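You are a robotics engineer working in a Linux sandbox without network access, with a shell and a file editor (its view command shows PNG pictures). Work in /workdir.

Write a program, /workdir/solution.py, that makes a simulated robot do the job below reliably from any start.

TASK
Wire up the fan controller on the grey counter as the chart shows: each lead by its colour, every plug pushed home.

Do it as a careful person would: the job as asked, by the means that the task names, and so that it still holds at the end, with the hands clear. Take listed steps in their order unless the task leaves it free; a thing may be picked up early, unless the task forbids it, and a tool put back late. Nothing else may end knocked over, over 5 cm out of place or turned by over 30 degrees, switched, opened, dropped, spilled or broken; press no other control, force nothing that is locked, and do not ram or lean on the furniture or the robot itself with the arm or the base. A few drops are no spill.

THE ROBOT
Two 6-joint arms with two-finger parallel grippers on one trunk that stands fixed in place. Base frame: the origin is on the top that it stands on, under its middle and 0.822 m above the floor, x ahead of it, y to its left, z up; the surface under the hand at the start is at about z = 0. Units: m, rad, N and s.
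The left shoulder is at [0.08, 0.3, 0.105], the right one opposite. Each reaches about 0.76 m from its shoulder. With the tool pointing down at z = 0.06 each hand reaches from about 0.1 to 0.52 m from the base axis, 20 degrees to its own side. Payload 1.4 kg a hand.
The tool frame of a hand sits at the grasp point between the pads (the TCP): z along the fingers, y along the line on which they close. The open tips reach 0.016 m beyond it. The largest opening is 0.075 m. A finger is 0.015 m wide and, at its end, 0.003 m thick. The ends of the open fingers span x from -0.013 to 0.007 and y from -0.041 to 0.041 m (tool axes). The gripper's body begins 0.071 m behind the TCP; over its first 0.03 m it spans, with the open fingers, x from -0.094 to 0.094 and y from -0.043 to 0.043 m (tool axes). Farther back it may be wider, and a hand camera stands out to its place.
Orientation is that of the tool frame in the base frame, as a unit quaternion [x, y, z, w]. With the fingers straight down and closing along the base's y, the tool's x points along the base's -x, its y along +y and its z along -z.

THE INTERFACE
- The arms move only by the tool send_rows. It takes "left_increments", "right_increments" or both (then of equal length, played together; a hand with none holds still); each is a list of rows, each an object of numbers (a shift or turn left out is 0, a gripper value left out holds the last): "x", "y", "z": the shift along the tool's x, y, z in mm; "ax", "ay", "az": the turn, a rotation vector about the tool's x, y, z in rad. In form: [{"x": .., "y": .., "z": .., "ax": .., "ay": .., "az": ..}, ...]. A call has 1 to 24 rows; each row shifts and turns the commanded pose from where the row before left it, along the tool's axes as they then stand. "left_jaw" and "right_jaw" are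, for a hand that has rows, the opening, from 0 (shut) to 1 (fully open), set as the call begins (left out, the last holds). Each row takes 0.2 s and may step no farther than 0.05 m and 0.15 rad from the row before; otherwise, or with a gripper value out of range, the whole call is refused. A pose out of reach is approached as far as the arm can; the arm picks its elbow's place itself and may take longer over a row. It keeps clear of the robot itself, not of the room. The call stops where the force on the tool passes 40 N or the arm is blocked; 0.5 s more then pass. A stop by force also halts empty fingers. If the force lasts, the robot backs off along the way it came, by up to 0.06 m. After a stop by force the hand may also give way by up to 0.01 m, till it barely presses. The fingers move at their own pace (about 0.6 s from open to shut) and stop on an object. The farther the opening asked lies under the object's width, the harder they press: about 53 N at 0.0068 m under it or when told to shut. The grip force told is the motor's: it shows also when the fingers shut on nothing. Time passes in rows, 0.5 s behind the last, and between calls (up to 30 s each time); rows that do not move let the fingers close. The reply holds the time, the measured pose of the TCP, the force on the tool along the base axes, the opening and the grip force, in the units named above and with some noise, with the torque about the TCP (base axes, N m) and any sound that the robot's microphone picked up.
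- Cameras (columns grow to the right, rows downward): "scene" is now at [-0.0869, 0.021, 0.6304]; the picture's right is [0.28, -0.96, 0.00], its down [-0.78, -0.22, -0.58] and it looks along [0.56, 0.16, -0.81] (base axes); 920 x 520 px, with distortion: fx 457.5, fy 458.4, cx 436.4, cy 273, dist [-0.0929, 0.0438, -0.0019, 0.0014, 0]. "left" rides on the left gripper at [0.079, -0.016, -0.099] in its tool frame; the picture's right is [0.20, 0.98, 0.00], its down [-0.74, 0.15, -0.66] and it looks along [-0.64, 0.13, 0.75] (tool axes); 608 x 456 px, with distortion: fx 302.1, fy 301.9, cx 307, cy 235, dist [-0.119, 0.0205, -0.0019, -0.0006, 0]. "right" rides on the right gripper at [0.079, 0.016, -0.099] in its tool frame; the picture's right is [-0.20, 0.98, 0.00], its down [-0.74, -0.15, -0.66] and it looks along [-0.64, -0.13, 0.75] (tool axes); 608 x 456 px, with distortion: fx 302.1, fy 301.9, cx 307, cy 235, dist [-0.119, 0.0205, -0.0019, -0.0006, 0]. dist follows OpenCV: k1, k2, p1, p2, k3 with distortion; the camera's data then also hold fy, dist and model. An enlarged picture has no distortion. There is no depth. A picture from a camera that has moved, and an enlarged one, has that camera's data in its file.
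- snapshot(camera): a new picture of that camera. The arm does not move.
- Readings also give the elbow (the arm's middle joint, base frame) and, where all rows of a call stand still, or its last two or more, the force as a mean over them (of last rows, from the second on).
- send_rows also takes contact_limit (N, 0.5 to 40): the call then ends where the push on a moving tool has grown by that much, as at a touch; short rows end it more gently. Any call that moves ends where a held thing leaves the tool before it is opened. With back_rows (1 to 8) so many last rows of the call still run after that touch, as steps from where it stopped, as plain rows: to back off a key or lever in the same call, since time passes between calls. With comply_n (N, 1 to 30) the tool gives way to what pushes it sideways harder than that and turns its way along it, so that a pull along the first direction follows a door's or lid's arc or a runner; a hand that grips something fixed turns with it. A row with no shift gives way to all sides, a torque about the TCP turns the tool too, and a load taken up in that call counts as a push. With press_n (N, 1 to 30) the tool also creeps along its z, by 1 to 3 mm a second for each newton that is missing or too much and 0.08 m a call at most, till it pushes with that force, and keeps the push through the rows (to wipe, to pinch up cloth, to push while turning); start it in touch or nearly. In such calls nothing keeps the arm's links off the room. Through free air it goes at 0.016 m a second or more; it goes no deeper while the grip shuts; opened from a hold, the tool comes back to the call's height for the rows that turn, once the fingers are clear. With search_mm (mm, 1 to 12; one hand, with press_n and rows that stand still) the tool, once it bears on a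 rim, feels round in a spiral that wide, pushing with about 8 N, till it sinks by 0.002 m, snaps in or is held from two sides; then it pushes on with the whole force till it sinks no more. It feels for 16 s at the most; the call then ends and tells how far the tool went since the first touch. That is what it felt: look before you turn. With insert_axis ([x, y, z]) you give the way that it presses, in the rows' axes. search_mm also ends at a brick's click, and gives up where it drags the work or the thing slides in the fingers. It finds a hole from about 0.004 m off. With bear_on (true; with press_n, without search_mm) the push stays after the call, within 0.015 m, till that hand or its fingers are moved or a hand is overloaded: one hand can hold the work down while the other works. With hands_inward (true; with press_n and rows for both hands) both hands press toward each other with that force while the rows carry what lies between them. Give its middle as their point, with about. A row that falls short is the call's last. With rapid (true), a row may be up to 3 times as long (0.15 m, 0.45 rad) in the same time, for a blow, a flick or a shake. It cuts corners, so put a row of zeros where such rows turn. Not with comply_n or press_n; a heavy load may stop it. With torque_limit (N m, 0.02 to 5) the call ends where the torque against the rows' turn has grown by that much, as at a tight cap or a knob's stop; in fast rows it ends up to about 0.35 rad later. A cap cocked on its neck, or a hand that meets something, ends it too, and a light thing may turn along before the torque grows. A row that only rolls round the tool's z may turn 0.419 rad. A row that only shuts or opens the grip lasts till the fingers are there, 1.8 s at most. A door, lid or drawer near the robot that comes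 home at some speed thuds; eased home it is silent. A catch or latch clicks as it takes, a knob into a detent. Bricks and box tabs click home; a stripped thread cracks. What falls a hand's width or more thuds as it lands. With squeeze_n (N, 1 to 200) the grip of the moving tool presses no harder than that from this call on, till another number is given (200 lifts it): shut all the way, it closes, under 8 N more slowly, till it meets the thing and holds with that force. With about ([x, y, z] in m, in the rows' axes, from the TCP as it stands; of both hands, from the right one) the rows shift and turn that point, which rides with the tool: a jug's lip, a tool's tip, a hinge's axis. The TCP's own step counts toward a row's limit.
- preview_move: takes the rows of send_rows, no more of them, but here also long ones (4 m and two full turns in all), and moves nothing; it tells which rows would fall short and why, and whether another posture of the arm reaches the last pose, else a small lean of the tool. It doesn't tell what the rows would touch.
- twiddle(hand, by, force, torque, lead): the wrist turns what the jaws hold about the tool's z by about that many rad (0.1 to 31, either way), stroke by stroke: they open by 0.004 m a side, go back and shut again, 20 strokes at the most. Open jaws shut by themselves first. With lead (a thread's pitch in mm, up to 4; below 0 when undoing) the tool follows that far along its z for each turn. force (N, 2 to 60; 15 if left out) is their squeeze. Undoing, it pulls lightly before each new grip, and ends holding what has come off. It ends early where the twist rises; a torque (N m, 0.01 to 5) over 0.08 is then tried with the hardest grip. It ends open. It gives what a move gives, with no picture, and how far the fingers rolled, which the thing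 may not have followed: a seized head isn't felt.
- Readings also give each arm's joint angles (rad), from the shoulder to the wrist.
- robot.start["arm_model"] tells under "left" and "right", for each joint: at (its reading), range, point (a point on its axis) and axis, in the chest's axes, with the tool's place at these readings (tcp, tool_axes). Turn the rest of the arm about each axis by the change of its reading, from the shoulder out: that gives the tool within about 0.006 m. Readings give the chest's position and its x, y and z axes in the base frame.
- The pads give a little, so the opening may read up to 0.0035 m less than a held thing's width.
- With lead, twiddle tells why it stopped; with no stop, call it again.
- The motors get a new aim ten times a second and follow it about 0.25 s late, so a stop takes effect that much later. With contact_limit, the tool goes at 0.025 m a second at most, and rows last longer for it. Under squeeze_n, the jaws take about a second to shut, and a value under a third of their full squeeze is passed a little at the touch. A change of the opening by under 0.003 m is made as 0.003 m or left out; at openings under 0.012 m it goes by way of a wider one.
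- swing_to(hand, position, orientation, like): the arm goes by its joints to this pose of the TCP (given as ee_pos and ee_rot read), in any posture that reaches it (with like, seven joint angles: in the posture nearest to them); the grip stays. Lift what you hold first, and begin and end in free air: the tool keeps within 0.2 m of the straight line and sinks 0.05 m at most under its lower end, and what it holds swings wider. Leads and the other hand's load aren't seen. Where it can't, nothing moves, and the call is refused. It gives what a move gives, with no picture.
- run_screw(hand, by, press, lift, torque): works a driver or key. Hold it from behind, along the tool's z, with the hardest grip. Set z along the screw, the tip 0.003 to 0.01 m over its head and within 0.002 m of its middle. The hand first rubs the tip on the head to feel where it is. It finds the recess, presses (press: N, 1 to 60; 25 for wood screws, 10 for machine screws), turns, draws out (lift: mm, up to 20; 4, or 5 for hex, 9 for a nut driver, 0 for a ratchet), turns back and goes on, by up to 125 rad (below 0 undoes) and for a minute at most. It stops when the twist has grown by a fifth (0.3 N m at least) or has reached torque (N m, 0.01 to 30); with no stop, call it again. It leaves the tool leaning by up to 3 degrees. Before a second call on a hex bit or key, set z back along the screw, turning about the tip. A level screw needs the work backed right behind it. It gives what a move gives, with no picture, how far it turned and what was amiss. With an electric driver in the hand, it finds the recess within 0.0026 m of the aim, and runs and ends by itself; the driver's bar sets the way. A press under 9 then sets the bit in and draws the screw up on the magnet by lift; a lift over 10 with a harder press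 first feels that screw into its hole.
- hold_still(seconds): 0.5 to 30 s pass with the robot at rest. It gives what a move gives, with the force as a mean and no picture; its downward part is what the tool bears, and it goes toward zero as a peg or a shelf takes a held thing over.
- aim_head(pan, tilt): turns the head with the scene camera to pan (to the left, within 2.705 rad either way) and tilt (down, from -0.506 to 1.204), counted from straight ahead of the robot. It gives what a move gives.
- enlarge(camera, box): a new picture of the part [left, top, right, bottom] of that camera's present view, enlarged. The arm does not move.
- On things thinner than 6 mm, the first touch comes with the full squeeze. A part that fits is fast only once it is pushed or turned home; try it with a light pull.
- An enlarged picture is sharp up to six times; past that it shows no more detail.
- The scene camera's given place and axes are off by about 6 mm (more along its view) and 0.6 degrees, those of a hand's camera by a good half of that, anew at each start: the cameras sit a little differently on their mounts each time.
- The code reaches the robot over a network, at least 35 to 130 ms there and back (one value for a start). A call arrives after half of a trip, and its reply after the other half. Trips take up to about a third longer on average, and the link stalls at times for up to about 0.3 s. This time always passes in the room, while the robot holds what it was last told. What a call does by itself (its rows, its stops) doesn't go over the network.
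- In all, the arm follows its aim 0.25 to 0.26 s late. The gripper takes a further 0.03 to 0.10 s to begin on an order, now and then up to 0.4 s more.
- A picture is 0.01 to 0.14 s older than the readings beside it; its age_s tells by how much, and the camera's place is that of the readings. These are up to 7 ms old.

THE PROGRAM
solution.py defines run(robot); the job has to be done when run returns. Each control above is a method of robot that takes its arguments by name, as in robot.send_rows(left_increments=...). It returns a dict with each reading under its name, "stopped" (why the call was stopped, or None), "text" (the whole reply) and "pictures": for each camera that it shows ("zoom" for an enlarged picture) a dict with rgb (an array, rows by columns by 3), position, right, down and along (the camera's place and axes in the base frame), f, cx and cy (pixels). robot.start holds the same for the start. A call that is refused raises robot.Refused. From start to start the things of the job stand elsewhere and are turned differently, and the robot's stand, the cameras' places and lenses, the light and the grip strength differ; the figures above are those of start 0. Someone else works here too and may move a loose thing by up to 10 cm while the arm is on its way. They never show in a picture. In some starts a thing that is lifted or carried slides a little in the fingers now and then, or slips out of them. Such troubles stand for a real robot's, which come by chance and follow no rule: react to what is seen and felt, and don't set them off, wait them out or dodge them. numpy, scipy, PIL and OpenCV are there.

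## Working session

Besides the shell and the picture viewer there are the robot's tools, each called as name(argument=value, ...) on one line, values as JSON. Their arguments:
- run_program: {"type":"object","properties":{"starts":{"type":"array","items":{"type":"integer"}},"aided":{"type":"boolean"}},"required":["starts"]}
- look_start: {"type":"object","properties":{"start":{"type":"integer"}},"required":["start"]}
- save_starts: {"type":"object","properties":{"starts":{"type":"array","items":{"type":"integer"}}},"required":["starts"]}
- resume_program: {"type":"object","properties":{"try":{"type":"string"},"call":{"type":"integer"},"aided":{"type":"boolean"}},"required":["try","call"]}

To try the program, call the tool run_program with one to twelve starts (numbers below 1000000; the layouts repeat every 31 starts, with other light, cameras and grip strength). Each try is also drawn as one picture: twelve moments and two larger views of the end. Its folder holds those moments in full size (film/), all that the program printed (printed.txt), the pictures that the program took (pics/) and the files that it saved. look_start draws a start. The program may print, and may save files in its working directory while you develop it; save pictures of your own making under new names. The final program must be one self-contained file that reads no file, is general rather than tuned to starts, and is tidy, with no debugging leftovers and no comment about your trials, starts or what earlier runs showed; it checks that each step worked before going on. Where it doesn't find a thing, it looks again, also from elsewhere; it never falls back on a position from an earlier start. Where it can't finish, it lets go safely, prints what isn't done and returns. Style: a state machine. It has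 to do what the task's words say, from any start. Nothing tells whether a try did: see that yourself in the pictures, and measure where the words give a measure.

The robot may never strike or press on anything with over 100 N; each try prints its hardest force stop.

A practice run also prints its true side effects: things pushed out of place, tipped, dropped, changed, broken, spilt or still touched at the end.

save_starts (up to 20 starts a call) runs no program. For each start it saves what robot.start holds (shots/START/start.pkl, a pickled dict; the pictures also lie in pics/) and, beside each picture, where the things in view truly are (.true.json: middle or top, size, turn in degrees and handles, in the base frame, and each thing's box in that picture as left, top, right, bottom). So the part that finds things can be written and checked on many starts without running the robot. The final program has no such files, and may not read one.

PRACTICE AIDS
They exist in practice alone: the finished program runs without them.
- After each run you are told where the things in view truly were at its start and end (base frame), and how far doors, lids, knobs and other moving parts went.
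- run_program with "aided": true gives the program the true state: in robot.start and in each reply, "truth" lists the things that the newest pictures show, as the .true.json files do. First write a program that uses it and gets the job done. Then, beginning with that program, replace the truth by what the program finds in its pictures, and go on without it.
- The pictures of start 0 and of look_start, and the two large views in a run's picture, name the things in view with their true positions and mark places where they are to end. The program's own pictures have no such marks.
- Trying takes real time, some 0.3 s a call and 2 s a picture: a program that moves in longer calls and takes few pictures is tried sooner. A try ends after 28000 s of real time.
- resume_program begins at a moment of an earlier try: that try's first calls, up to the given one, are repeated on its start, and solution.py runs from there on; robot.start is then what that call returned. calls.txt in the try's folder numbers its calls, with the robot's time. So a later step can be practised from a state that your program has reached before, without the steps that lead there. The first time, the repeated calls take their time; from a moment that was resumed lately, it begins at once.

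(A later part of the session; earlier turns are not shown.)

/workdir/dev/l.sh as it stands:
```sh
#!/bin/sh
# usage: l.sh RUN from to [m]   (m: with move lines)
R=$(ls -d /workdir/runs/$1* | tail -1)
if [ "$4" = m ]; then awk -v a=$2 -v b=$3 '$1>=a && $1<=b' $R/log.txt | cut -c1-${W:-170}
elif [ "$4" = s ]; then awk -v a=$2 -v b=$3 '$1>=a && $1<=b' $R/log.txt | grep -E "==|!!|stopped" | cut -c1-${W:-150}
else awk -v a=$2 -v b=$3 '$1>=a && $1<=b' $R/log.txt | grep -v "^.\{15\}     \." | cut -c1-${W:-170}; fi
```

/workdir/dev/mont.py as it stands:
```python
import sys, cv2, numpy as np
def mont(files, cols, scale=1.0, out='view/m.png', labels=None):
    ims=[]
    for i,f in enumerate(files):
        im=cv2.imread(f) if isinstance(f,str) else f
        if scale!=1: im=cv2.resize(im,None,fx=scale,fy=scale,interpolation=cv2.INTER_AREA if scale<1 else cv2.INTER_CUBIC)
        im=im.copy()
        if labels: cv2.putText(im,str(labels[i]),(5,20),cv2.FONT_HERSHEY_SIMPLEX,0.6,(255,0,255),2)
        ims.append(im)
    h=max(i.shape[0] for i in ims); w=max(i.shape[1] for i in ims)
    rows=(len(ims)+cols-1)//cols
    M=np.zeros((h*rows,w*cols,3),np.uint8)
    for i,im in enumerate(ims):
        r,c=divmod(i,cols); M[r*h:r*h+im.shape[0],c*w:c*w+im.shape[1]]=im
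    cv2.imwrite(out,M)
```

run_program(starts=[0])

```text
start 0: the program ran to its end; ended at 937 s after 612 calls; force stops 0; side effects: none; picture: runs/040_start0/film.png
truly, at the start (base frame, m): yellow lead middle [0.345, 0.491, 0.002]; yellow plug middle [0.366, 0.359, 0.006], turned -162.0 degrees; yellow plug middle [0.408, 0.373, 0.006], turned 18.0 degrees; green lead middle [0.235, -0.189, 0.002]; green plug middle [0.204, -0.059, 0.006], turned -176.0 degrees; green plug middle [0.248, -0.056, 0.006], turned 4.0 degrees; white lead middle [0.417, -0.247, 0.002]; white plug middle [0.403, -0.115, 0.006], turned 176.0 degrees; white plug middle [0.447, -0.118, 0.006], turned -4.0 degrees; blue lead middle [0.207, 0.465, 0.002]; blue plug middle [0.186, 0.335, 0.006], turned -180.0 degrees; blue plug middle [0.23, 0.336, 0.006], turned -180.0 degrees; red lead middle [0.262, 0.169, 0.002]; red plug middle [0.234, 0.041, 0.006], turned 178.0 degrees; red plug middle [0.278, 0.039, 0.006], turned 143.0 degrees; orange lead middle [0.355, -0.226, 0.002]
truly, at the end (base frame, m): yellow lead middle [0.347, 0.49, 0.002]; yellow plug middle [0.367, 0.357, 0.006], turned -163.0 degrees; yellow plug middle [0.408, 0.373, 0.006], turned 17.0 degrees; green lead middle [0.235, -0.211, 0.003]; green plug middle [0.219, -0.083, 0.006], turned -162.0 degrees; green plug middle [0.194, -0.086, 0.006], turned 18.0 degrees; white lead middle [0.203, 0.141, 0.045]; white plug middle [0.337, 0.13, 0.052], turned -48.0 degrees; white plug middle [0.124, 0.116, 0.006], turned -124.0 degrees; blue lead middle [0.447, 0.044, 0.156]; blue plug middle [0.337, 0.08, 0.054], turned 120.0 degrees; blue plug middle [0.519, 0.07, 0.054], turned -60.0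 degrees; red lead middle [0.453, 0.015, 0.158]; red plug middle [0.519, -0.062, 0.054], turned 95.0 degrees; red plug middle [0.337, 0.03, 0.054], turned 114.0 degrees; orange lead middle [0.355, -0.227, 0.002]
white lead, controller ALARM: the fingers missed the plug
white lead, controller ALARM: the fingers missed the plug
white lead, buzzer ALARM: the plug is not where it was
white lead, buzzer ALARM: the hand cannot get to the plug
white lead, buzzer ALARM: the hand cannot get to the plug
white lead, buzzer ALARM: the plug is not where it was
white lead, buzzer ALARM: the plug is not where it was
white lead, buzzer ALARM: the plug is not where it was
white lead, buzzer ALARM: the plug is not where it was
white lead, buzzer ALARM: the plug is not where it was
dev stop
calls 612 time 937.2
```

```bash
cd /workdir && W=150 sh dev/l.sh 040 0 700 | head -230
```

```text
   0    0    0 == prepare None None 
   4    4    2   camera [  86.8  -17.3 -102.4] 0.75
   9   12    6   camera [ 75.3  13.3 -97.2] 0.75
  16   16   10   panel [340.5 139.9] 0.4 0.8
  16   16   10 == survey None None 
  20   16   14   plugs red [(0.96, [238, 50, 6], -92, 0), (0.94, [281, 48, 7], -92, 0)]
  20   16   14 == pick red controller POWER left at [238.  50.   6.] cost 0.90 tilt 0 roll 0 flip 1 (array([175.,  75.,   6.]), -120)
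  23   29   19   seen (0.99, [270, 36, 8], -90, 0) rise 1 moved [ 31.8 -13.2   1.5]
  25   31   20   seen (1.12, [272, 37, 7], -89, 0) rise 0 moved [ 3.   0.9 -0.5]
  28   34   21   seen (1.12, [273, 38, 7], -89, 0) rise 0 moved [ 0.7  0.6 -0.5]
  30   37   23 == lay_down red controller POWER left
  34   44   28 == survey red controller POWER left
  40   52   34   plugs red [(0.96, [238, 50, 6], -92, 0), (0.88, [185, 83, 6], -126, 0)]
  40   52   35 == pick red controller POWER left at [185.  83.   6.] cost 0.32 tilt 32 roll 0 flip 0 
  43   64   39   seen (0.94, [182, 67, 14], -124, 0) rise 4 moved [ -2.8 -16.4   8.2]
  45   66   40   seen (1.09, [179, 68, 14], -124, 0) rise 3 moved [-2.6  1.5 -0.4]
  48   68   42   seen (1.09, [179, 69, 13], -124, 0) rise 4 moved [-0.3  0.2 -0.7]
  51   71   45   held 1.11 [19.2 -2.7  0.2] [ 58.5   0.  -16.8]
  51   71   45 == stand red controller POWER left
  63   91   64   held 1.02 [20.9 -7.1 -0.1] [ 31.8  -0.3 -28.8]
  63   91   64 == stand red controller POWER left
  74  106   79   held 0.99 [23.8 -9.5  0.1] [ 19.5   0.  -28.1]
  74  106   79 == stand red controller POWER left
  74  106   79 == carry red controller POWER left
  77  111   84   held 0.87 [23.2 -9.6  0.1] [ 21.4   0.1 -28.2]
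  77  111   85   held 0.87 [22.9 -9.3  0.1] [ 21.8  -0.1 -28.9]
  77  111   85   ring 0.92 moved [-3.1  2.1 -2.4] to_hole [  0.1  -1.9 -21.5] plug [ 0.3 -4.8]
  78  111   86   held 0.89 [22.4 -8.6  0.1] [ 21.1  -0.4 -29.2]
  78  111   86 == aim red controller POWER left
  80  114   88   held 0.94 [22.3 -8.6  0.1] [ 21.3  -0.3 -28.3]
  80  114   88   ring 0.83 moved [ 0.8 -0.6 -0.4] to_hole [-0.2 -2.  -3.7] plug [-0.3 -0.8]
  82  117   91   held 0.90 [22.7 -8.4  0.1] [ 20.3   0.1 -28.3]
  82  117   91   ring 0.83 moved [-0.6 -0.7  0. ] to_hole [-2.1  0.2 -4.8] plug [-1.4 -0. ]
  84  119   93   held 0.92 [22.9 -8.3  0.1] [ 19.7   0.  -28.5]
  84  119   93   ring 0.80 moved [0.  0.3 0.2] to_hole [ 1.5 -0.1 -2.6] plug [-1.7  0.3]
  86  121   96   held 0.89 [22.9 -8.3  0.1] [ 19.5  -0.1 -28.5]
  86  121   96   ring 0.84 moved [ 0.1 -0.1  0.2] to_hole [ 0.5  0.9 -4.4] plug [-1.6  0.4]
  86  121   96 == enter red controller POWER left
  90  125   99   held 0.91 [22.9 -8.3  0.1] [ 18.3   0.4 -28.2]
  90  125   99   ring 0.70 moved [ 0.2  0.1 -0.9] to_hole [-1.6  0.8  2.8] plug [-3.2  0.9]
  90  125   99   sunk [1.5 0.2] F 5.3 travel 9.4 
  94  128  103   held 0.87 [23.1 -8.2  0. ] [ 17.8   0.6 -28.2]
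  94  128  103   ring 0.71 moved [-0.5  0.5 -1. ] to_hole [-1.5  0.7  5.6] plug [-4.   1.4]
  94  128  103   sunk [4.6 0.2] F 13.1 travel 15.4 
  94  128  103 == push red controller POWER left
  98  132  107   held 0.91 [23.1 -8.3  0. ] [ 17.9   0.6 -28.3]
  98  132  107   ring 0.71 moved [ 0.4  0.8 -0.1] to_hole [-1.7  0.7 10. ] plug [-4.   1.1]
  98  132  107   sunk [9.2 0.2] F 12.6 travel 21.4 snap
 100  134  109   held 0.90 [23.2 -8.3  0. ] [ 17.5   0.6 -28.5]
 100  134  109   ring 0.70 moved [-0.8 -0.6 -0.6] to_hole [-1.8  0.8 10. ] plug [-4.4  1.7]
 100  134  109   sunk [9.1 0.2] F 16.8 travel 23.4 snap
 100  134  109 == release red controller POWER left
 104  142  115 == survey red controller POWER left
 109  147  120   plugs red [(0.91, [230, 18, 10], -174, 0)]
 109  147  121 == pick red battery POWER left at [230.  18.  10.] cost 0.87 tilt 0 roll 0 flip 0 (array([200.,   0.,   6.]), 150)
 112  158  124   seen (0.98, [219, 1, 16], -171, 0) rise -16 moved [-4.3 -4.1  0.3]
 114  160  125   seen (1.03, [219, 2, 16], -171, 0) rise -17 moved [-0.1  1.5  0.1]
 117  163  126   seen (1.01, [221, 4, 16], -171, 0) rise -17 moved [1.9 1.6 0.1]
 119  166  128 == lay_down red battery POWER left
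 123  173  133 == survey red battery POWER left
 129  180  139   plugs red [(0.79, [205, 0, 7], 169, 0)]
 129  180  139 == pick red battery POWER right at [205.   0.   7.] cost 0.36 tilt 23 roll 0 flip 0 
 132  188  142   seen (0.92, [196, -11, 10], 168, 0) rise 1 moved [ -8.2 -11.3   3.6]
 134  190  144   seen (1.02, [197, -11, 10], 168, 0) rise 4 moved [ 0.6 -0.2 -0.1]
 137  193  145   seen (1.0, [198, -11, 10], 168, 0) rise 5 moved [ 0.9  0.4 -0.4]
 140  196  147   held 1.08 [18.8 -3.  -0.1] [67.  -0.5 13.6]
 140  196  147 == stand red battery POWER right
 152  215  163   held 1.08 [21.  -6.5 -0. ] [35.3 -0.1 13.5]
 152  215  163 == stand red battery POWER right
 152  215  163 == carry red battery POWER right
 155  220  169   held 0.95 [21.1 -6.5 -0. ] [35.3  0.2 13.7]
 155  220  169   held 0.95 [21.3 -7.  -0.1] [35.8  0.3 13.7]
 155  220  169   ring 0.92 moved [-0.3 -7.4 -4.3] to_hole [  2.3  -4.5 -21.6] plug [-0.7  0.9]
 156  220  170   held 1.01 [20.9 -6.  -0. ] [35.1  0.  13.9]
 156  220  170 == aim red battery POWER right
 158  223  173   held 1.04 [20.9 -6.1 -0. ] [35.4 -0.  13.6]
 158  223  173   ring 0.92 moved [ 0.8 -1.  -0.8] to_hole [-0.1 -1.8 -6.5] plug [-1.  1.]
 160  226  176   held 0.97 [21.  -6.2  0. ] [35.5 -0.  13.9]
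 160  226  176   ring 0.83 moved [-0.1  0.2  0.3] to_hole [ 0.3  0.7 -2.7] plug [-0.7  1.2]
 160  226  176 == enter red battery POWER right
 165  230  181   held 0.99 [21.  -6.4 -0. ] [34.8  0.2 13.7]
 165  230  181   ring 0.76 moved [ 0.  -0.2 -0.8] to_hole [-1.9 -0.8  3.5] plug [-1.6  0.4]
 165  230  181   sunk [2.5 0.1] F 6.0 travel 9.7 
 170  236  188   held 0.99 [21.  -6.5 -0.1] [34.8  0.2 13.9]
 170  236  188   ring 0.69 moved [-1.1 -0.2 -1.9] to_hole [-1.5 -0.6  5.4] plug [-1.6  0.2]
 170  236  188   sunk [4.6 0.1] F 10.5 travel 17.7 
 170  236  188 == push red battery POWER right
 174  240  193   held 0.95 [21.1 -6.5 -0.1] [34.6  0.2 13.6]
 174  240  193   ring 0.67 moved [-0.9 -1.1 -0.8] to_hole [-1.8 -0.7 10.2] plug [-1.8  0. ]
 174  240  193   sunk [9.4 0.1] F 10.0 travel 23.7 snap
 177  243  197   held 0.94 [21.1 -6.6 -0.1] [34.6  0.1 13.8]
 177  243  197   ring 0.68 moved [-0.6 -0.  -1.1] to_hole [-1.9 -0.7 10.2] plug [-2.2 -0.1]
 177  243  197   sunk [9.3 0.1] F 15.8 travel 27.7 snap
 177  243  197 == release red battery POWER right
 181  253  208 == survey red battery POWER right
 186  257  213   plugs blue [(0.91, [187, 343, 6], -89, 0), (0.91, [231, 345, 6], -87, 0)]
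 186  257  213 == pick blue controller FAN left at [187. 343.   6.] cost 0.32 tilt 32 roll 0 flip 0 
 188  263  215   seen (0.94, [192, 340, 12], -86, 0) rise 0 moved [11.6  7.9  0.7]
 190  265  216   seen (1.06, [190, 338, 9], -86, 0) rise 1 moved [-1.9 -2.  -3. ]
 193  268  218   seen (1.07, [189, 337, 8], -86, 0) rise 1 moved [-1.5 -0.4 -1.5]
 196  271  221   held 1.09 [19.2 -5.9  0.4] [ 55.4  -0.6 -10. ]
 196  271  221 == stand blue controller FAN left
 206  288  244   held 0.90 [22.9 -7.9  0. ] [ 19.6   0.3 -28.4]
 206  288  244   held 0.90 [22.8 -7.8  0. ] [ 19.5   0.3 -28.4]
 206  288  244 == stand blue controller FAN left
 206  288  244 == carry blue controller FAN left
 209  293  249   held 0.87 [23.  -7.8  0. ] [ 20.1   0.2 -27.7]
 209  293  250   ring 0.92 moved [-1.4 -0.5 -1.5] to_hole [  2.9  -5.8 -19.2] plug [-0.6 -4.4]
 210  293  250   held 0.92 [22.7 -8.   0.1] [ 20.6  -0.2 -28.5]
 210  293  250 == aim blue controller FAN left
 212  296  254   held 0.94 [22.7 -8.   0.1] [ 20.8  -0.  -28.1]
 212  296  254   ring 0.83 moved [ 2.   0.1 -0.2] to_hole [ 1.   0.1 -5. ] plug [-0.2 -0.2]
 214  298  257   held 0.95 [22.7 -8.   0.1] [ 20.8  -0.  -28.1]
 214  298  257   ring 0.85 moved [-0.5 -0.3  0. ] to_hole [-0.1  0.3 -4.1] plug [ 0.2 -0.1]
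 214  298  257 == enter blue controller FAN left
 218  301  261   held 0.93 [22.4 -8.2  0.1] [ 20.4   0.1 -28. ]
 218  301  261   ring 0.70 moved [-0.1 -0.4 -0.4] to_hole [-1.1  0.4  3.1] plug [-0.5  0.1]
 218  301  261   sunk [2.2 0.2] F 6.4 travel 9.1 
 222  305  266   held 0.87 [22.2 -8.3  0.1] [ 21.    0.1 -27.8]
 222  305  266   ring 0.70 moved [-0.3  0.8 -1.2] to_hole [-0.8  0.1  5.6] plug [-0.2 -0.2]
 222  305  266   sunk [5.  0.3] F 12.5 travel 15.1 
 222  305  266 == push blue controller FAN left
 226  309  270   held 0.90 [22.4 -8.3  0.1] [ 20.4   0.2 -28. ]
 226  309  270   ring 0.70 moved [-0.  -0.4 -0. ] to_hole [-1.   0.3 10.1] plug [-0.7  0.1]
 226  309  270   sunk [9.4 0.2] F 14.1 travel 21.1 snap
 228  311  273   held 0.91 [22.4 -8.2  0.1] [ 20.2   0.2 -28. ]
 228  311  273   ring 0.70 moved [ 0.2  0.9 -0.5] to_hole [-1.2  0.3 10.1] plug [-1.   0.4]
 228  311  273   sunk [9.4 0.3] F 17.3 travel 23.1 snap
 228  311  273 == release blue controller FAN left
 232  319  280 == survey blue controller FAN left
 237  324  285   plugs blue [(0.87, [276, 320, 6], 164, 0)]
 237  324  285 == pick blue blower FAN left at [276. 320.   6.] cost 0.41 tilt 13 roll 0 flip 0 
 239  331  288   seen (0.93, [269, 306, 6], 166, 0) rise 0 moved [-4.5 -5.9 -1.8]
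 241  333  289   seen (1.02, [269, 307, 5], 166, 0) rise 2 moved [-0.2  1.  -1.5]
 244  336  293   seen (1.04, [269, 309, 4], 167, 0) rise 2 moved [ 0.   1.8 -0.8]
 247  339  296   held 1.02 [19.9 -3.4  0.4] [78.4 -0.4 27.5]
 247  339  296 == stand blue blower FAN left
 258  356  315   held 0.83 [22.4 -5.2  0.3] [ 36.3   0.  -28.1]
 258  356  315   held 0.83 [22.4 -5.2  0.3] [ 36.3   0.  -28.1]
 258  356  315 == stand blue blower FAN left
 258  356  315 == carry blue blower FAN left
 261  362  322   held 0.74 [22.3 -5.   0.4] [ 38.3   0.6 -27.7]
 261  362  323   ring 0.92 moved [ 1.  -1.3  0.1] to_hole [  8.   -5.9 -17. ] plug [ 1.8 -5.4]
 262  362  324   held 0.80 [21.9 -4.5  0.3] [ 39.    0.5 -28.4]
 262  362  324 == aim blue blower FAN left
 264  365  327   held 0.78 [21.8 -4.5  0.3] [ 39.3   0.4 -28.5]
 264  365  327   ring 0.92 moved [0.5 0.4 0.2] to_hole [-0.7  0.1 -5.5] plug [-0.3 -0.2]
 264  365  327 == enter blue blower FAN left
 268  369  331   held 0.81 [21.8 -4.6  0.3] [ 38.7   0.4 -28.1]
 268  369  331   ring 0.83 moved [-0.1 -0.2  0.1] to_hole [-1.8  0.8  3.4] plug [-0.9  0.4]
 268  369  331   sunk [2.6 0.2] F 4.8 travel 10.5 
 273  374  337   held 0.79 [21.9 -4.6  0.3] [ 37.5   0.5 -28.3]
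 273  374  337   ring 0.73 moved [-0.3  1.  -2.5] to_hole [-2.2  1.   5.4] plug [-2.4  1.2]
 273  374  337   sunk [4.5 0.2] F 8.6 travel 18.5 
 273  374  337 == push blue blower FAN left
 277  379  341   held 0.82 [22.  -4.6  0.3] [ 36.7   0.7 -28. ]
 277  379  341   ring 0.69 moved [-1.1  1.  -1.7] to_hole [-2.2  0.8  9.9] plug [-3.   1.1]
 277  379  341   sunk [9.3 0.3] F 8.5 travel 24.5 snap
 280  382  344   held 0.81 [22.1 -4.6  0.3] [ 36.1   0.7 -28. ]
 280  382  344   ring 0.70 moved [-0.4  0.2 -0.7] to_hole [-2.8  1.2 10. ] plug [-3.8  1.6]
 280  382  344   sunk [9.2 0.2] F 16.0 travel 28.5 snap
 280  382  344 == release blue blower FAN left
 284  392  353 == survey blue blower FAN left
 289  397  358   plugs white [(0.98, [454, -109, 6], 83, 0), (0.98, [409, -106, 6], 82, 0)]
 289  397  361 == pick white controller ALARM right at [ 409. -106.    6.] cost 1.04 tilt -29 roll 0 flip 1 (array([275.,   0.,   6.]), 14)
 292  409  364   seen (0.88, [402, -117, 6], 87, 0) rise 1 moved [-2.3  1.8  0.1]
 294  411  365   seen (1.06, [402, -117, 5], 87, 0) rise 0 moved [ 0.3 -0.3 -0.6]
 297  414  367   seen (0.85, [402, -118, 4], 87, 0) rise 0 moved [ 0.4 -1.  -0.8]
 299  417  368 == lay_down white controller ALARM right
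 303  426  374 == survey white controller ALARM right
 308  430  379   plugs white [(0.94, [449, -103, 6], 27, 0), (0.94, [269, 11, 6], 58, 0)]
 308  430  379 == pick white controller ALARM left at [269.  11.   6.] cost 0.37 tilt 32 roll -14 flip 0 
 311  443  384   seen (0.88, [253, 4, 6], 62, 0) rise -3 moved [-8.   6.5 -4.7]
 313  446  385   seen (0.97, [258, 5, 4], 61, 0) rise -5 moved [ 5.4  0.3 -2.7]
 316  449  387   seen (0.9, [259, 6, 2], 63, 0) rise -1 moved [ 0.5  0.7 -1.9]
 321  454  390   seen (0.99, [261, 4, 0], 62, 0) rise -5 moved [ 2.3 -1.6 -1.6]
 326  459  393   seen (0.96, [261, 5, 0], 64, 0) rise -1 moved [-0.5  0.7  0.1]
 330  464  395 !! Setback the fingers missed the plug
 330  464  395 == recover white controller ALARM left
 332  467  397 == survey white controller ALARM left
 338  474  402   plugs white [(0.97, [282, 6, 5], 59, 0), (0.93, [448, -103, 6], 27, 0)]
 338  474  402 == pick white controller ALARM left at [ 448. -103.    6.] cost 0.38 tilt 32 roll -14 flip 0 
 342  489  407   seen (0.9, [440, -112, 7], 29, 0) rise -1 moved [-1.4  1.6 -2.7]
 344  492  409   seen (0.94, [443, -112, 6], 29, 0) rise -3 moved [ 3.1  0.  -1.3]
 347  495  411   seen (0.96, [443, -112, 4], 29, 0) rise -2 moved [-0.3 -0.1 -2.3]
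 352  500  416   seen (1.02, [441, -113, 3], 30, 0) rise -3 moved [-1.2 -0.3 -0.9]
 357  505  421   seen (1.0, [441, -113, 2], 31, 0) rise -3 moved [-0.7  0.  -0.8]
 361  510  425 !! Setback the fingers missed the plug
 361  510  425 == recover white controller ALARM left
 363  513  426 == survey white controller ALARM left
 369  522  433   plugs white [(0.95, [281, 6, 6], 59, 0), (0.95, [446, -104, 6], 24, 0)]
 369  522  433 == pick white controller ALARM left at [281.   6.   6.] cost 0.81 tilt 23 roll -14 flip 0 
 372  534  437   seen (0.97, [266, -2, 6], 64, 0) rise 0 moved [-6.7  4.7 -4.3]
 374  537  438   seen (0.96, [270, -1, 4], 63, 0) rise -2 moved [ 4.3  0.7 -2.4]
 377  540  440   seen (1.0, [272, 0, 2], 64, 0) rise -2 moved [ 1.9  0.5 -1.4]
 382  545  442   seen (1.02, [274, -2, 1], 62, 0) rise -2 moved [ 1.4 -1.8 -1.1]
 387  550  444   seen (1.01, [274, -2, 1], 62, 0) rise -3 moved [ 0.4 -0.4 -0.2]
 393  557  448   held 0.99 [20.9 -9.1  0.6] [ 59.9   0.7 -15.6]
 393  557  448 == stand white controller ALARM left
 405  580  470   held 1.07 [24.4 -8.8  0. ] [ 29.6   0.9 -22.7]
 405  580  470 == stand white controller ALARM left
 405  580  470 == carry white controller ALARM left
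 408  585  474   held 0.72 [24.6 -8.7  0. ] [ 29.5   0.8 -21.8]
 408  585  475   held 0.72 [24.5 -8.4 -0. ] [ 29.3   0.9 -21.9]
 408  585  475   ring 0.93 moved [ 0.5 -0.2  0.6] to_hole [  2.8  -3.1 -24.8] plug [-1.8 -4.7]
 409  585  476   held 0.84 [24.6 -8.8  0. ] [ 29.4   1.  -21.9]
 409  585  476 == aim white controller ALARM left
 411  589  479   held 0.96 [24.5 -8.9  0. ] [ 29.6   1.  -22.1]
 411  589  479   ring 0.85 moved [ 0.3 -0.4 -0.2] to_hole [ 1.3 -1.5 -3.7] plug [ 0.5 -0.5]
 413  591  481   held 0.93 [24.6 -8.9  0. ] [ 29.6   1.1 -22.1]
 413  591  481   ring 0.88 moved [ 0.1 -0.4 -0.2] to_hole [-0.2  0.5 -6.1] plug [ 0.5 -0.3]
 413  591  481 == enter white controller ALARM left
 418  596  486   held 1.00 [24.5 -8.9  0.1] [ 30.4   1.  -22. ]
 418  596  486   ring 0.86 moved [ 0.3  0.2 -0.7] to_hole [-1.4  0.5  4.6] plug [ 0.9 -0.5]
 418  596  486   sunk [3.6 0.1] F 4.6 travel 13.1 
 422  600  490   held 0.76 [24.4 -8.8  0. ] [ 30.9   1.2 -22.4]
 422  600  490   held 0.76 [24.3 -8.6 -0. ] [ 30.9   1.2 -22.5]
 422  600  490   ring 0.74 moved [-0.5  0.7 -1.1] to_hole [-1.2  0.3  7.7] plug [ 1.2 -0.9]
 422  600  490   sunk [6.9 0.2] F 11.1 travel 19.1 
 422  600  490 == push white controller ALARM left
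 426  605  495   held 0.76 [24.3 -8.7 -0. ] [ 31.4   1.1 -22.3]
 426  605  495   ring 0.68 moved [-1.3  1.7 -3.1] to_hole [-0.2 -0.2  9.1] plug [ 1.7 -1.2]
 426  605  495   sunk [8.8 0.2] F 16.2 travel 25.1 
 430  608  498   held 0.78 [24.2 -8.7 -0.1] [ 31.1   1.3 -22.6]
 430  608  498   ring 0.66 moved [-1.5  1.5 -4.5] to_hole [-0.  -0.3  9.8] plug [ 1.4 -1.3]
 430  608  498   sunk [9.7 0.2] F 22.2 travel 31.1 
 432  610  499   held 0.70 [24.5 -8.9  0. ] [ 28.8   0.9 -22.9]
 432  610  500   ring 0.69 moved [-0.   0.3  0.4] to_hole [-0.3 -0.1 13.9] plug [-0.6  0.3]
 432  610  500   sunk [13.9  0.2] F 18.4 travel 33.1 snap
 432  610  500 == release white controller ALARM left
```

View /workdir/runs/040_start0/film.png

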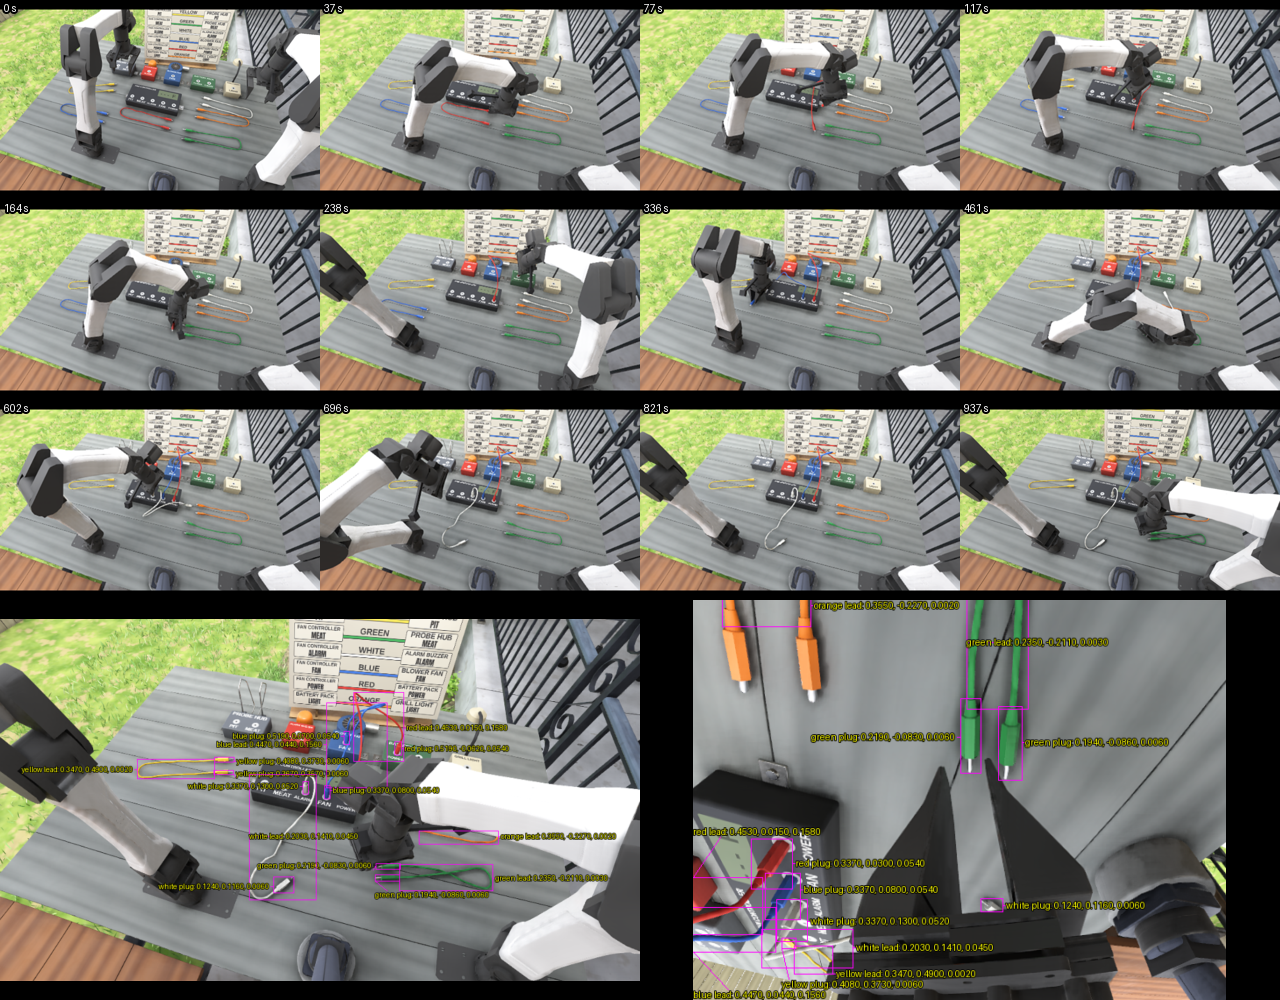

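```bash
cd /workdir && W=170 sh dev/l.sh 040 433 700 | head -120; W=150 sh dev/l.sh 040 311 330 m
```

```text
 436  620  506 == survey white controller ALARM left
 441  625  511   plugs white [(0.91, [363, -34, 0], -67, 30)]
 441  625  512 == pick white buzzer ALARM left at [363. -34.   0.] cost 1.18 tilt 0 roll 14 flip 1 (array([250., 175.,   6.]), -90)
 444  638  517   seen (0.72, [348, -48, 4], -76, 0) rise -15 moved [-8.4 -3.2  2.2]
 444  638  518 == pick white buzzer ALARM left at [355. -37.   3.] cost 1.15 tilt 0 roll 14 flip 1 (array([175.,   0.,   6.]), -135)
 446  642  520   seen (0.52, [316, -43, 4], -78, 25) rise -25 moved [-31.3   4.8   0. ]
 446  642  520 !! Setback the plug is not where it was
 446  642  520 == recover white buzzer ALARM left
 448  646  521 == survey white buzzer ALARM left
 454  652  526   plugs white [(0.91, [363, -34, 0], -67, 30)]
 454  652  527 == pick white buzzer ALARM right at [363. -34.   0.] cost 1.33 tilt 29 roll 0 flip 1 (array([125., 125.,   6.]), -14)
 456  660  530   seen (0.87, [344, -40, 5], -66, 0) rise -21 moved [-12.9   5.5   6. ]
 456  660  531 == pick white buzzer ALARM right at [350. -28.   6.] cost 1.31 tilt 29 roll 0 flip 1 (array([125., 125.,   6.]), -14)
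 458  664  533   seen (0.92, [346, -40, 10], -68, 29) rise -29 moved [ 1.  -0.2  4.9]
 460  667  535   seen (0.8, [347, -43, 12], -69, 30) rise -30 moved [ 1.4 -2.2  1.6]
 463  670  536   seen (0.84, [348, -43, 14], -69, 31) rise -31 moved [ 1.5 -0.7  2.1]
 465  673  538 == lay_down white buzzer ALARM right
 469  682  542 == survey white buzzer ALARM right
 474  688  547   plugs white [(0.75, [143, -363, 4], -53, 0), (0.72, [126, 124, 2], -47, 0)]
 474  688  548 == pick white buzzer ALARM left at [126. 124.   2.] cost 0.84 tilt 0 roll 0 flip 1 (array([125., 125.,   6.]), -14)
 477  699  552   seen (0.82, [111, 108, 8], -46, 0) rise 0 moved [-8.9 -3.1  2. ]
 479  702  553   seen (0.9, [111, 111, 10], -46, 0) rise -2 moved [-0.2  2.3  1.9]
 482  704  554   seen (0.8, [111, 111, 10], -46, 0) rise -2 moved [ 0.2  0.8 -0. ]
 484  708  556 == lay_down white buzzer ALARM left
 488  716  560 == survey white buzzer ALARM left
 494  723  566   plugs white [(0.89, [126, 126, 5], -32, 0)]
 494  723  566 == pick white buzzer ALARM left at [126. 126.   5.] cost 0.51 tilt 23 roll 0 flip 0 
 498  738  571   seen (0.98, [110, 120, 8], -32, 0) rise 0 moved [-4.2  6.  -4.1]
 499  740  571 !! Setback the hand cannot get to the plug
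 499  740  571 == recover white buzzer ALARM left
 501  743  572 == survey white buzzer ALARM left
 507  753  578   plugs white [(0.88, [126, 126, 6], -32, 0), (0.74, [143, -363, 5], -52, 0)]
 507  753  579 == pick white buzzer ALARM left at [126. 126.   6.] cost 0.93 tilt 32 roll 14 flip 0 
 511  768  584   seen (0.86, [113, 125, 5], -31, 0) rise 0 moved [-1.3 11.2 -7.6]
 512  771  584 !! Setback the hand cannot get to the plug
 512  771  584 == recover white buzzer ALARM left
 514  774  585 == survey white buzzer ALARM left
 520  784  591   plugs white [(0.89, [126, 126, 5], -32, 0), (0.75, [144, -363, 5], -53, 0)]
 520  784  592 == pick white buzzer ALARM right at [126. 126.   5.] cost 1.27 tilt 0 roll 0 flip 0 (array([125., 125.,   6.]), -14)
 523  796  596   seen (0.92, [123, 111, 4], -33, 0) rise -11 moved [ 2.3 -3.4 -3.6]
 525  798  597   seen (0.46, [116, 111, 7], -34, 0) rise 3 moved [-7.  -0.3  2.7]
 525  798  597 !! Setback the plug is not where it was
 525  798  597 == recover white buzzer ALARM right
 527  801  598 == survey white buzzer ALARM right
 533  809  603   plugs white [(0.89, [126, 126, 6], -32, 0), (0.74, [143, -362, 5], -52, 0)]
 533  809  604 == pick white buzzer ALARM right at [ 143. -362.    5.] cost 1.38 tilt 29 roll -14 flip 1 (array([125., 125.,   6.]), -14)
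 535  814  607   seen (0.46, [103, -348, 7], -82, 0) rise 10 moved [-35.6  25.6   0.2]
 535  814  607 !! Setback the plug is not where it was
 535  814  607 == recover white buzzer ALARM right
 537  818  607 == survey white buzzer ALARM right
 542  821  612   plugs white [(0.89, [126, 126, 5], -32, 0)]
 542  821  612 == search white buzzer ALARM right
 548  830  617   plugs white [(0.67, [334, 124, 50], -161, 0), (0.64, [560, 402, 46], 11, 0), (0.64, [118, 106, 4], -117, 36)]
 548  830  618 == pick white buzzer ALARM left at [118. 106.   4.] cost 0.25 tilt 18 roll -14 flip 0 
 550  837  621   seen (0.47, [134, 105, 9], -110, 0) rise 0 moved [26.6 11.4 -0.9]
 550  837  621 !! Setback the plug is not where it was
 550  837  621 == recover white buzzer ALARM left
 552  841  622 == survey white buzzer ALARM left
 558  847  627   plugs white [(0.89, [126, 126, 6], -32, 0), (0.75, [143, -363, 5], -53, 0)]
 558  847  628 == pick white buzzer ALARM right at [ 143. -363.    5.] cost 2.08 tilt 29 roll -14 flip 1 (array([125., 125.,   6.]), -14)
 560  853  631   seen (0.52, [101, -343, 5], -75, 0) rise 22 moved [-37.9  30.3  -1. ]
 560  853  631 !! Setback the plug is not where it was
 560  853  631 == recover white buzzer ALARM right
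 562  857  632 == survey white buzzer ALARM right
 567  860  636   plugs white [(0.89, [126, 126, 5], -32, 0), (0.75, [143, -363, 5], -52, 0)]
 567  860  637 == pick white buzzer ALARM right at [ 143. -363.    5.] cost 2.78 tilt 29 roll -14 flip 1 (array([125., 125.,   6.]), -14)
 569  865  640   seen (0.48, [103, -350, 7], -81, 0) rise 13 moved [-36.3  23.7   1.1]
 569  865  640 !! Setback the plug is not where it was
 569  865  640 == recover white buzzer ALARM right
 571  869  641 == survey white buzzer ALARM right
 576  872  645   plugs green [(0.96, [266, -52, 6], 81, 0), (0.93, [215, -56, 6], 92, 0)]
 576  872  646 == pick green controller MEAT left at [215. -56.   6.] cost 0.85 tilt 0 roll 0 flip 0 (array([200., -75.,   6.]), 119)
 579  885  650   seen (0.93, [251, -63, 9], 83, 0) rise 0 moved [44.   4.9 -0.8]
 581  887  652   seen (1.01, [256, -63, 9], 82, 0) rise -1 moved [ 4.3 -0.2  0.7]
 584  890  653   seen (1.01, [256, -63, 9], 82, 0) rise -1 moved [ 0.3 -0.1 -0.3]
 586  893  655 == lay_down green controller MEAT left
 590  900  661 == survey green controller MEAT left
 596  907  667   plugs green [(0.95, [227, -53, 6], 83, 0), (0.91, [201, -70, 7], 123, 0)]
 596  907  667 == pick green controller MEAT right at [201. -70.   7.] cost 0.47 tilt 32 roll 0 flip 0 
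 598  915  670   seen (1.02, [220, -60, 10], 84, 0) rise -1 moved [25.1 21.8  0.2]
 598  915  671 == pick green controller MEAT right at [226. -48.   7.] cost 1.01 tilt 0 roll 0 flip 1 (array([225., -75.,   6.]), 119)
 601  922  674   seen (1.01, [220, -69, 7], 84, 0) rise -4 moved [-0.7 -8.7 -3.1]
 603  924  675   seen (1.06, [222, -69, 5], 83, 0) rise -1 moved [ 2.   0.1 -1.8]
 606  927  676   seen (0.83, [223, -69, 5], 84, 0) rise 0 moved [ 1.1  0.1 -0.5]
 608  930  678 == lay_down green controller MEAT right
 311  443  384   seen (0.88, [253, 4, 6], 62, 0) rise -3 moved [-8.   6.5 -4.7]
 312  446  385      . send_ l 7  p [243.7  -4.7  40.1] F [-0.7  0.1  1.3] w 20.0 
 313  446  385   seen (0.97, [258, 5, 4], 61, 0) rise -5 moved [ 5.4  0.3 -2.7]
 314  447  385      . send_ l 3  p [250.3  -6.7  23.8] F [ 0.  -0.5  0.1] w 20.0 
 315  449  386      . send_ l 5  p [252.2  -5.8  19.4] F [-2.7 -3.6 20.1] w 19.4 
 316  449  387   seen (0.9, [259, 6, 2], 63, 0) rise -1 moved [ 0.5  0.7 -1.9]
 317  451  388      . send_ l 4 {'left_jaw': 0.533} p [257.   -9.2  22.4] F [ 1.  -5.3 24.5] w 38.5 
 318  451  388      . send_ l 1  p [257.5 -11.4  25.2] F [ 0.4 -0.4  3.4] w 39.2 
 319  452  389      . send_ l 2 {'left_jaw': 0.267} p [247.5  -3.2  22.9] F [0.8 0.6 0.3] w 20.4 
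 320  454  389      . send_ l 6  p [249.1  -1.8  20.1] F [-0.8 -1.8 20.8] w 19.8 
 321  454  390   seen (0.99, [261, 4, 0], 62, 0) rise -5 moved [ 2.3 -1.6 -1.6]
 322  456  391      . send_ l 4 {'left_jaw': 0.533} p [254.   -4.5  22.8] F [ 1.5 -2.8 22.6] w 38.9 
 323  457  391      . send_ l 1  p [253.   -6.   24.8] F [-0.3 -0.5  4.1] w 39.7 
 324  458  392      . send_ l 2 {'left_jaw': 0.267} p [249.7  -5.7  23.1] F [0.4 0.4 1.7] w 19.6 
 325  459  392      . send_ l 6  p [252.6  -4.3  19.9] F [-2.3 -2.1 22.9] w 19.0 
 326  459  393   seen (0.96, [261, 5, 0], 64, 0) rise -1 moved [-0.5  0.7  0.1]
 327  461  394      . send_ l 4 {'left_jaw': 0.533} p [257.8  -8.   22.8] F [ 0.3 -4.7 27.9] w 38.9 
 328  462  394      . send_ l 1  p [258.3  -9.5  26. ] F [0.8 0.  9.8] w 39.5 
 329  463  395      . send_ l 2 {'left_jaw': 0.267} p [251.8  -6.2  22.9] F [ 3.6 -2.   8.5] w 20.0 
 330  464  395      . send_ l 4 {'squeeze_n': 200, 'left_jaw': 0.0} p [247.4  -3.6  21. ] F [0.1 1.  0.6] w 0.0 ['stopped in row 3 (left hand): the he
 330  464  395 !! Setback the fingers missed the plug
 330  464  395 == recover white controller ALARM left
```

```bash
cd /workdir && cat dev/w.py | head -40; ls runs/040_start0/dbg | sed -n '60,200p' | tr '\n' ' '; python dev/w.py 040 4 400 find 311-330 342-361 372-393
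```

```text
import sys,glob,os; sys.path.insert(0,'/workdir/dev')
from mont import *
# usage: w.py run cols width [pattern|a-b ...]   (dbg pictures)
run=sys.argv[1]; run=sorted(glob.glob('/workdir/runs/*' if run=='-' else '/workdir/runs/'+run+'*'))[-1]
fs=sorted(glob.glob(run+'/dbg/*.jpg')); pats=[s for s in sys.argv[4:] if not s[0].isdigit()]; rng=[[int(x) for x in (s+'-'+s).split('-')[:2]] for s in sys.argv[4:] if s[0].isdigit()]
fs=[f for f in fs if (not pats or any(p in os.path.basename(f) for p in pats)) and (not rng or any(a<=int(os.path.basename(f)[:4])<=b for a,b in rng))]
W=int(sys.argv[3]); ims=[cv2.imread(f) for f in fs]; ims=[cv2.resize(i,(W,int(W*i.shape[0]/i.shape[1])),interpolation=cv2.INTER_AREA) for i in ims]
mont(ims,int(sys.argv[2]),1,os.environ.get('O','/workdir/view/m0.png'),[os.path.basename(f)[:-4] for f in fs]); print(run,len(fs))
0244_find.jpg 0247_held.jpg 0258_held.jpg 0261_held.jpg 0262_held.jpg 0264_held.jpg 0268_held.jpg 0273_held.jpg 0277_held.jpg 0280_held.jpg 0284_after_release.jpg 0289_scene.jpg 0292_find.jpg 0294_find.jpg 0297_find.jpg 0308_scene.jpg 0311_find.jpg 0313_find.jpg 0316_find.jpg 0321_find.jpg 0326_find.jpg 0338_scene.jpg 0342_find.jpg 0344_find.jpg 0347_find.jpg 0352_find.jpg 0357_find.jpg 0369_scene.jpg 0372_find.jpg 0374_find.jpg 0377_find.jpg 0382_find.jpg 0387_find.jpg 0393_held.jpg 0405_held.jpg 0408_held.jpg 0409_held.jpg 0411_held.jpg 0413_held.jpg 0418_held.jpg 0422_held.jpg 0426_held.jpg 0430_held.jpg 0432_held.jpg 0436_after_release.jpg 0441_scene.jpg 0444_find.jpg 0446_find.jpg 0454_scene.jpg 0456_find.jpg 0458_find.jpg 0460_find.jpg 0463_find.jpg 0474_scene.jpg 0477_find.jpg 0479_find.jpg 0482_find.jpg 0494_scene.jpg 0498_find.jpg 0507_scene.jpg 0511_find.jpg 0520_scene.jpg 0523_find.jpg 0525_find.jpg 0533_scene.jpg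 0535_find.jpg 0542_scene.jpg 0548_scene.jpg 0550_find.jpg 0558_scene.jpg 0560_find.jpg 0567_scene.jpg 0569_find.jpg 0576_scene.jpg 0579_find.jpg 0581_find.jpg 0584_find.jpg 0596_scene.jpg 0598_find.jpg 0601_find.jpg 0603_find.jpg 0606_find.jpg /workdir/runs/040_start0 15
```

View /workdir/view/m0.png

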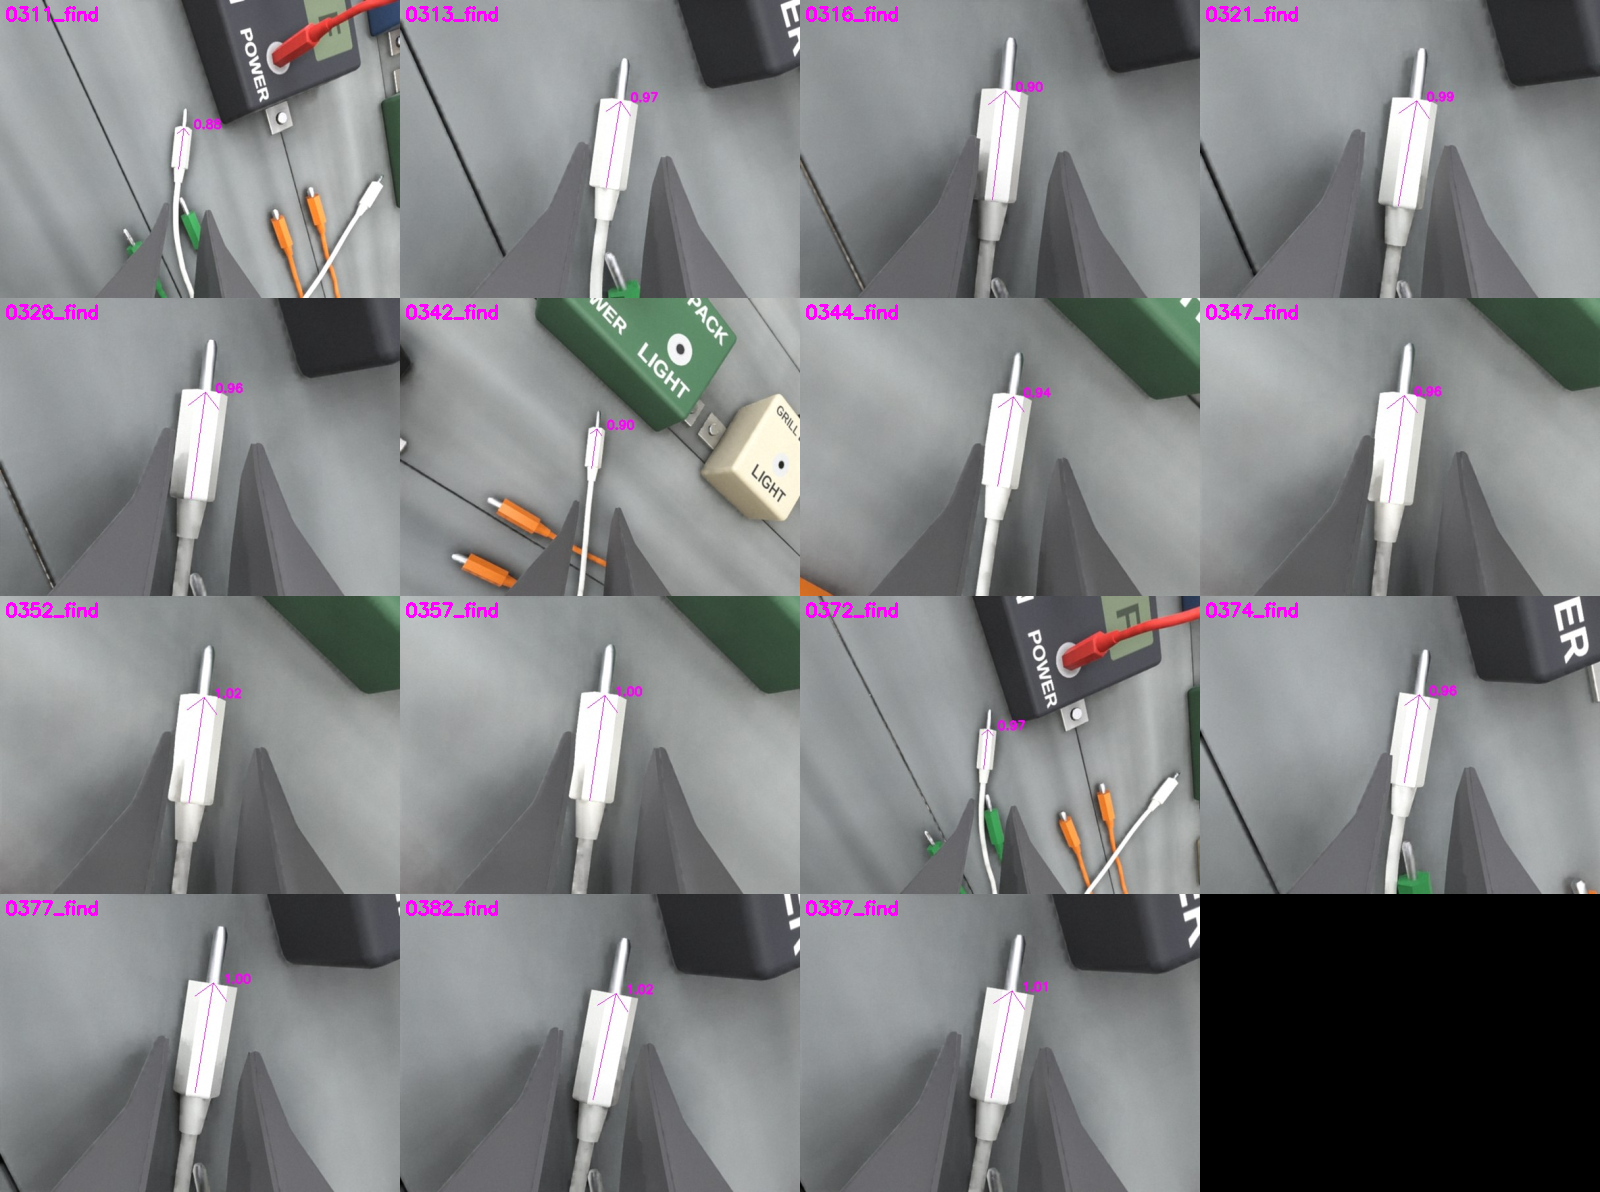

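```bash
cd /workdir && W=260 sh dev/l.sh 040 494 512 m; ls runs/040_start0; grep -n "out of reach" runs/040_start0/calls.txt | head -5; python dev/w.py 040 3 530 441-446 456 474 494 498 523-525 535 548 550 596
```

```text
 494  723  566   plugs white [(0.89, [126, 126, 5], -32, 0)]
 494  723  566 == pick white buzzer ALARM left at [126. 126.   5.] cost 0.51 tilt 23 roll 0 flip 0 
 495  730  567      . send_ l 24 {'left_jaw': 0.267} p [216.8 323.9 172.1] F [-0.4  0.4  0.3] w 20.5 
 496  736  569      . send_ l 24 {'left_jaw': 0.267} p [ 84.4 137.2 169.4] F [ 1.5  0.2 -0.6] w 20.5 
 497  738  569      . send_ l 6 {'left_jaw': 0.267} p [ 84.2 135.9  76.9] F [ 0.3 -0.1  0.8] w 20.5 
 498  738  571   seen (0.98, [110, 120, 8], -32, 0) rise 0 moved [-4.2  6.  -4.1]
 499  740  571      . send_ l 6  p [ 99.6 127.4  51.3] F [-0.5 -0.6  0.7] w 20.5 ["left hand out of reach, approached as far as the arm can: row 6 (row 6: the arm would meet the robot's body; s"]
 499  740  571 !! Setback the hand cannot get to the plug
 499  740  571 == recover white buzzer ALARM left
 500  742  572      . send_ l 4 {'squeeze_n': 200, 'left_jaw': 0.267} p [ 99.5 127.1  51.3] F [0.3 0.  0.5] w 20.5 
 501  743  572      . send_ l 4  p [ 97.6 124.3  89.1] F [ 1.3 -0.4 -0.7] w 20.5 
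 501  743  572 == survey white buzzer ALARM left
 502  748  574      . send_ l 24  p [305.7 282.9 282.6] F [ 0.2 -0.1 -1. ] w 20.5 
 503  753  575      . send_ l 20  p [105.8 683.5 239.3] F [-0.2 -1.2  0.9] w 20.5 
 507  753  578   plugs white [(0.88, [126, 126, 6], -32, 0), (0.74, [143, -363, 5], -52, 0)]
 507  753  579 == pick white buzzer ALARM left at [126. 126.   6.] cost 0.93 tilt 32 roll 14 flip 0 
 508  761  581      . send_ l 24 {'left_jaw': 0.267} p [214.4 321.9 170.6] F [-0.4  0.3  0.6] w 20.5 
 509  766  582      . send_ l 24 {'left_jaw': 0.267} p [ 80.2 129.  167.7] F [ 1.  -1.   1.7] w 20.5 
 510  768  582      . send_ l 8 {'left_jaw': 0.267} p [ 67.7 126.2  68.4] F [-0.2  0.2  0.7] w 20.5 
 511  768  584   seen (0.86, [113, 125, 5], -31, 0) rise 0 moved [-1.3 11.2 -7.6]
 512  771  584      . send_ l 6  p [100.6 130.4  60. ] F [-0.9 -0.5  0.8] w 20.5 ["left hand out of reach, approached as far as the arm can: row 5 (row 5: the arm would meet the robot's body; s"]
 512  771  584 !! Setback the hand cannot get to the plug
 512  771  584 == recover white buzzer ALARM left
calls.txt
dbg
film
film.png
fits
log.txt
pics
printed.txt
solution.py
st
/workdir/runs/040_start0 13
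```

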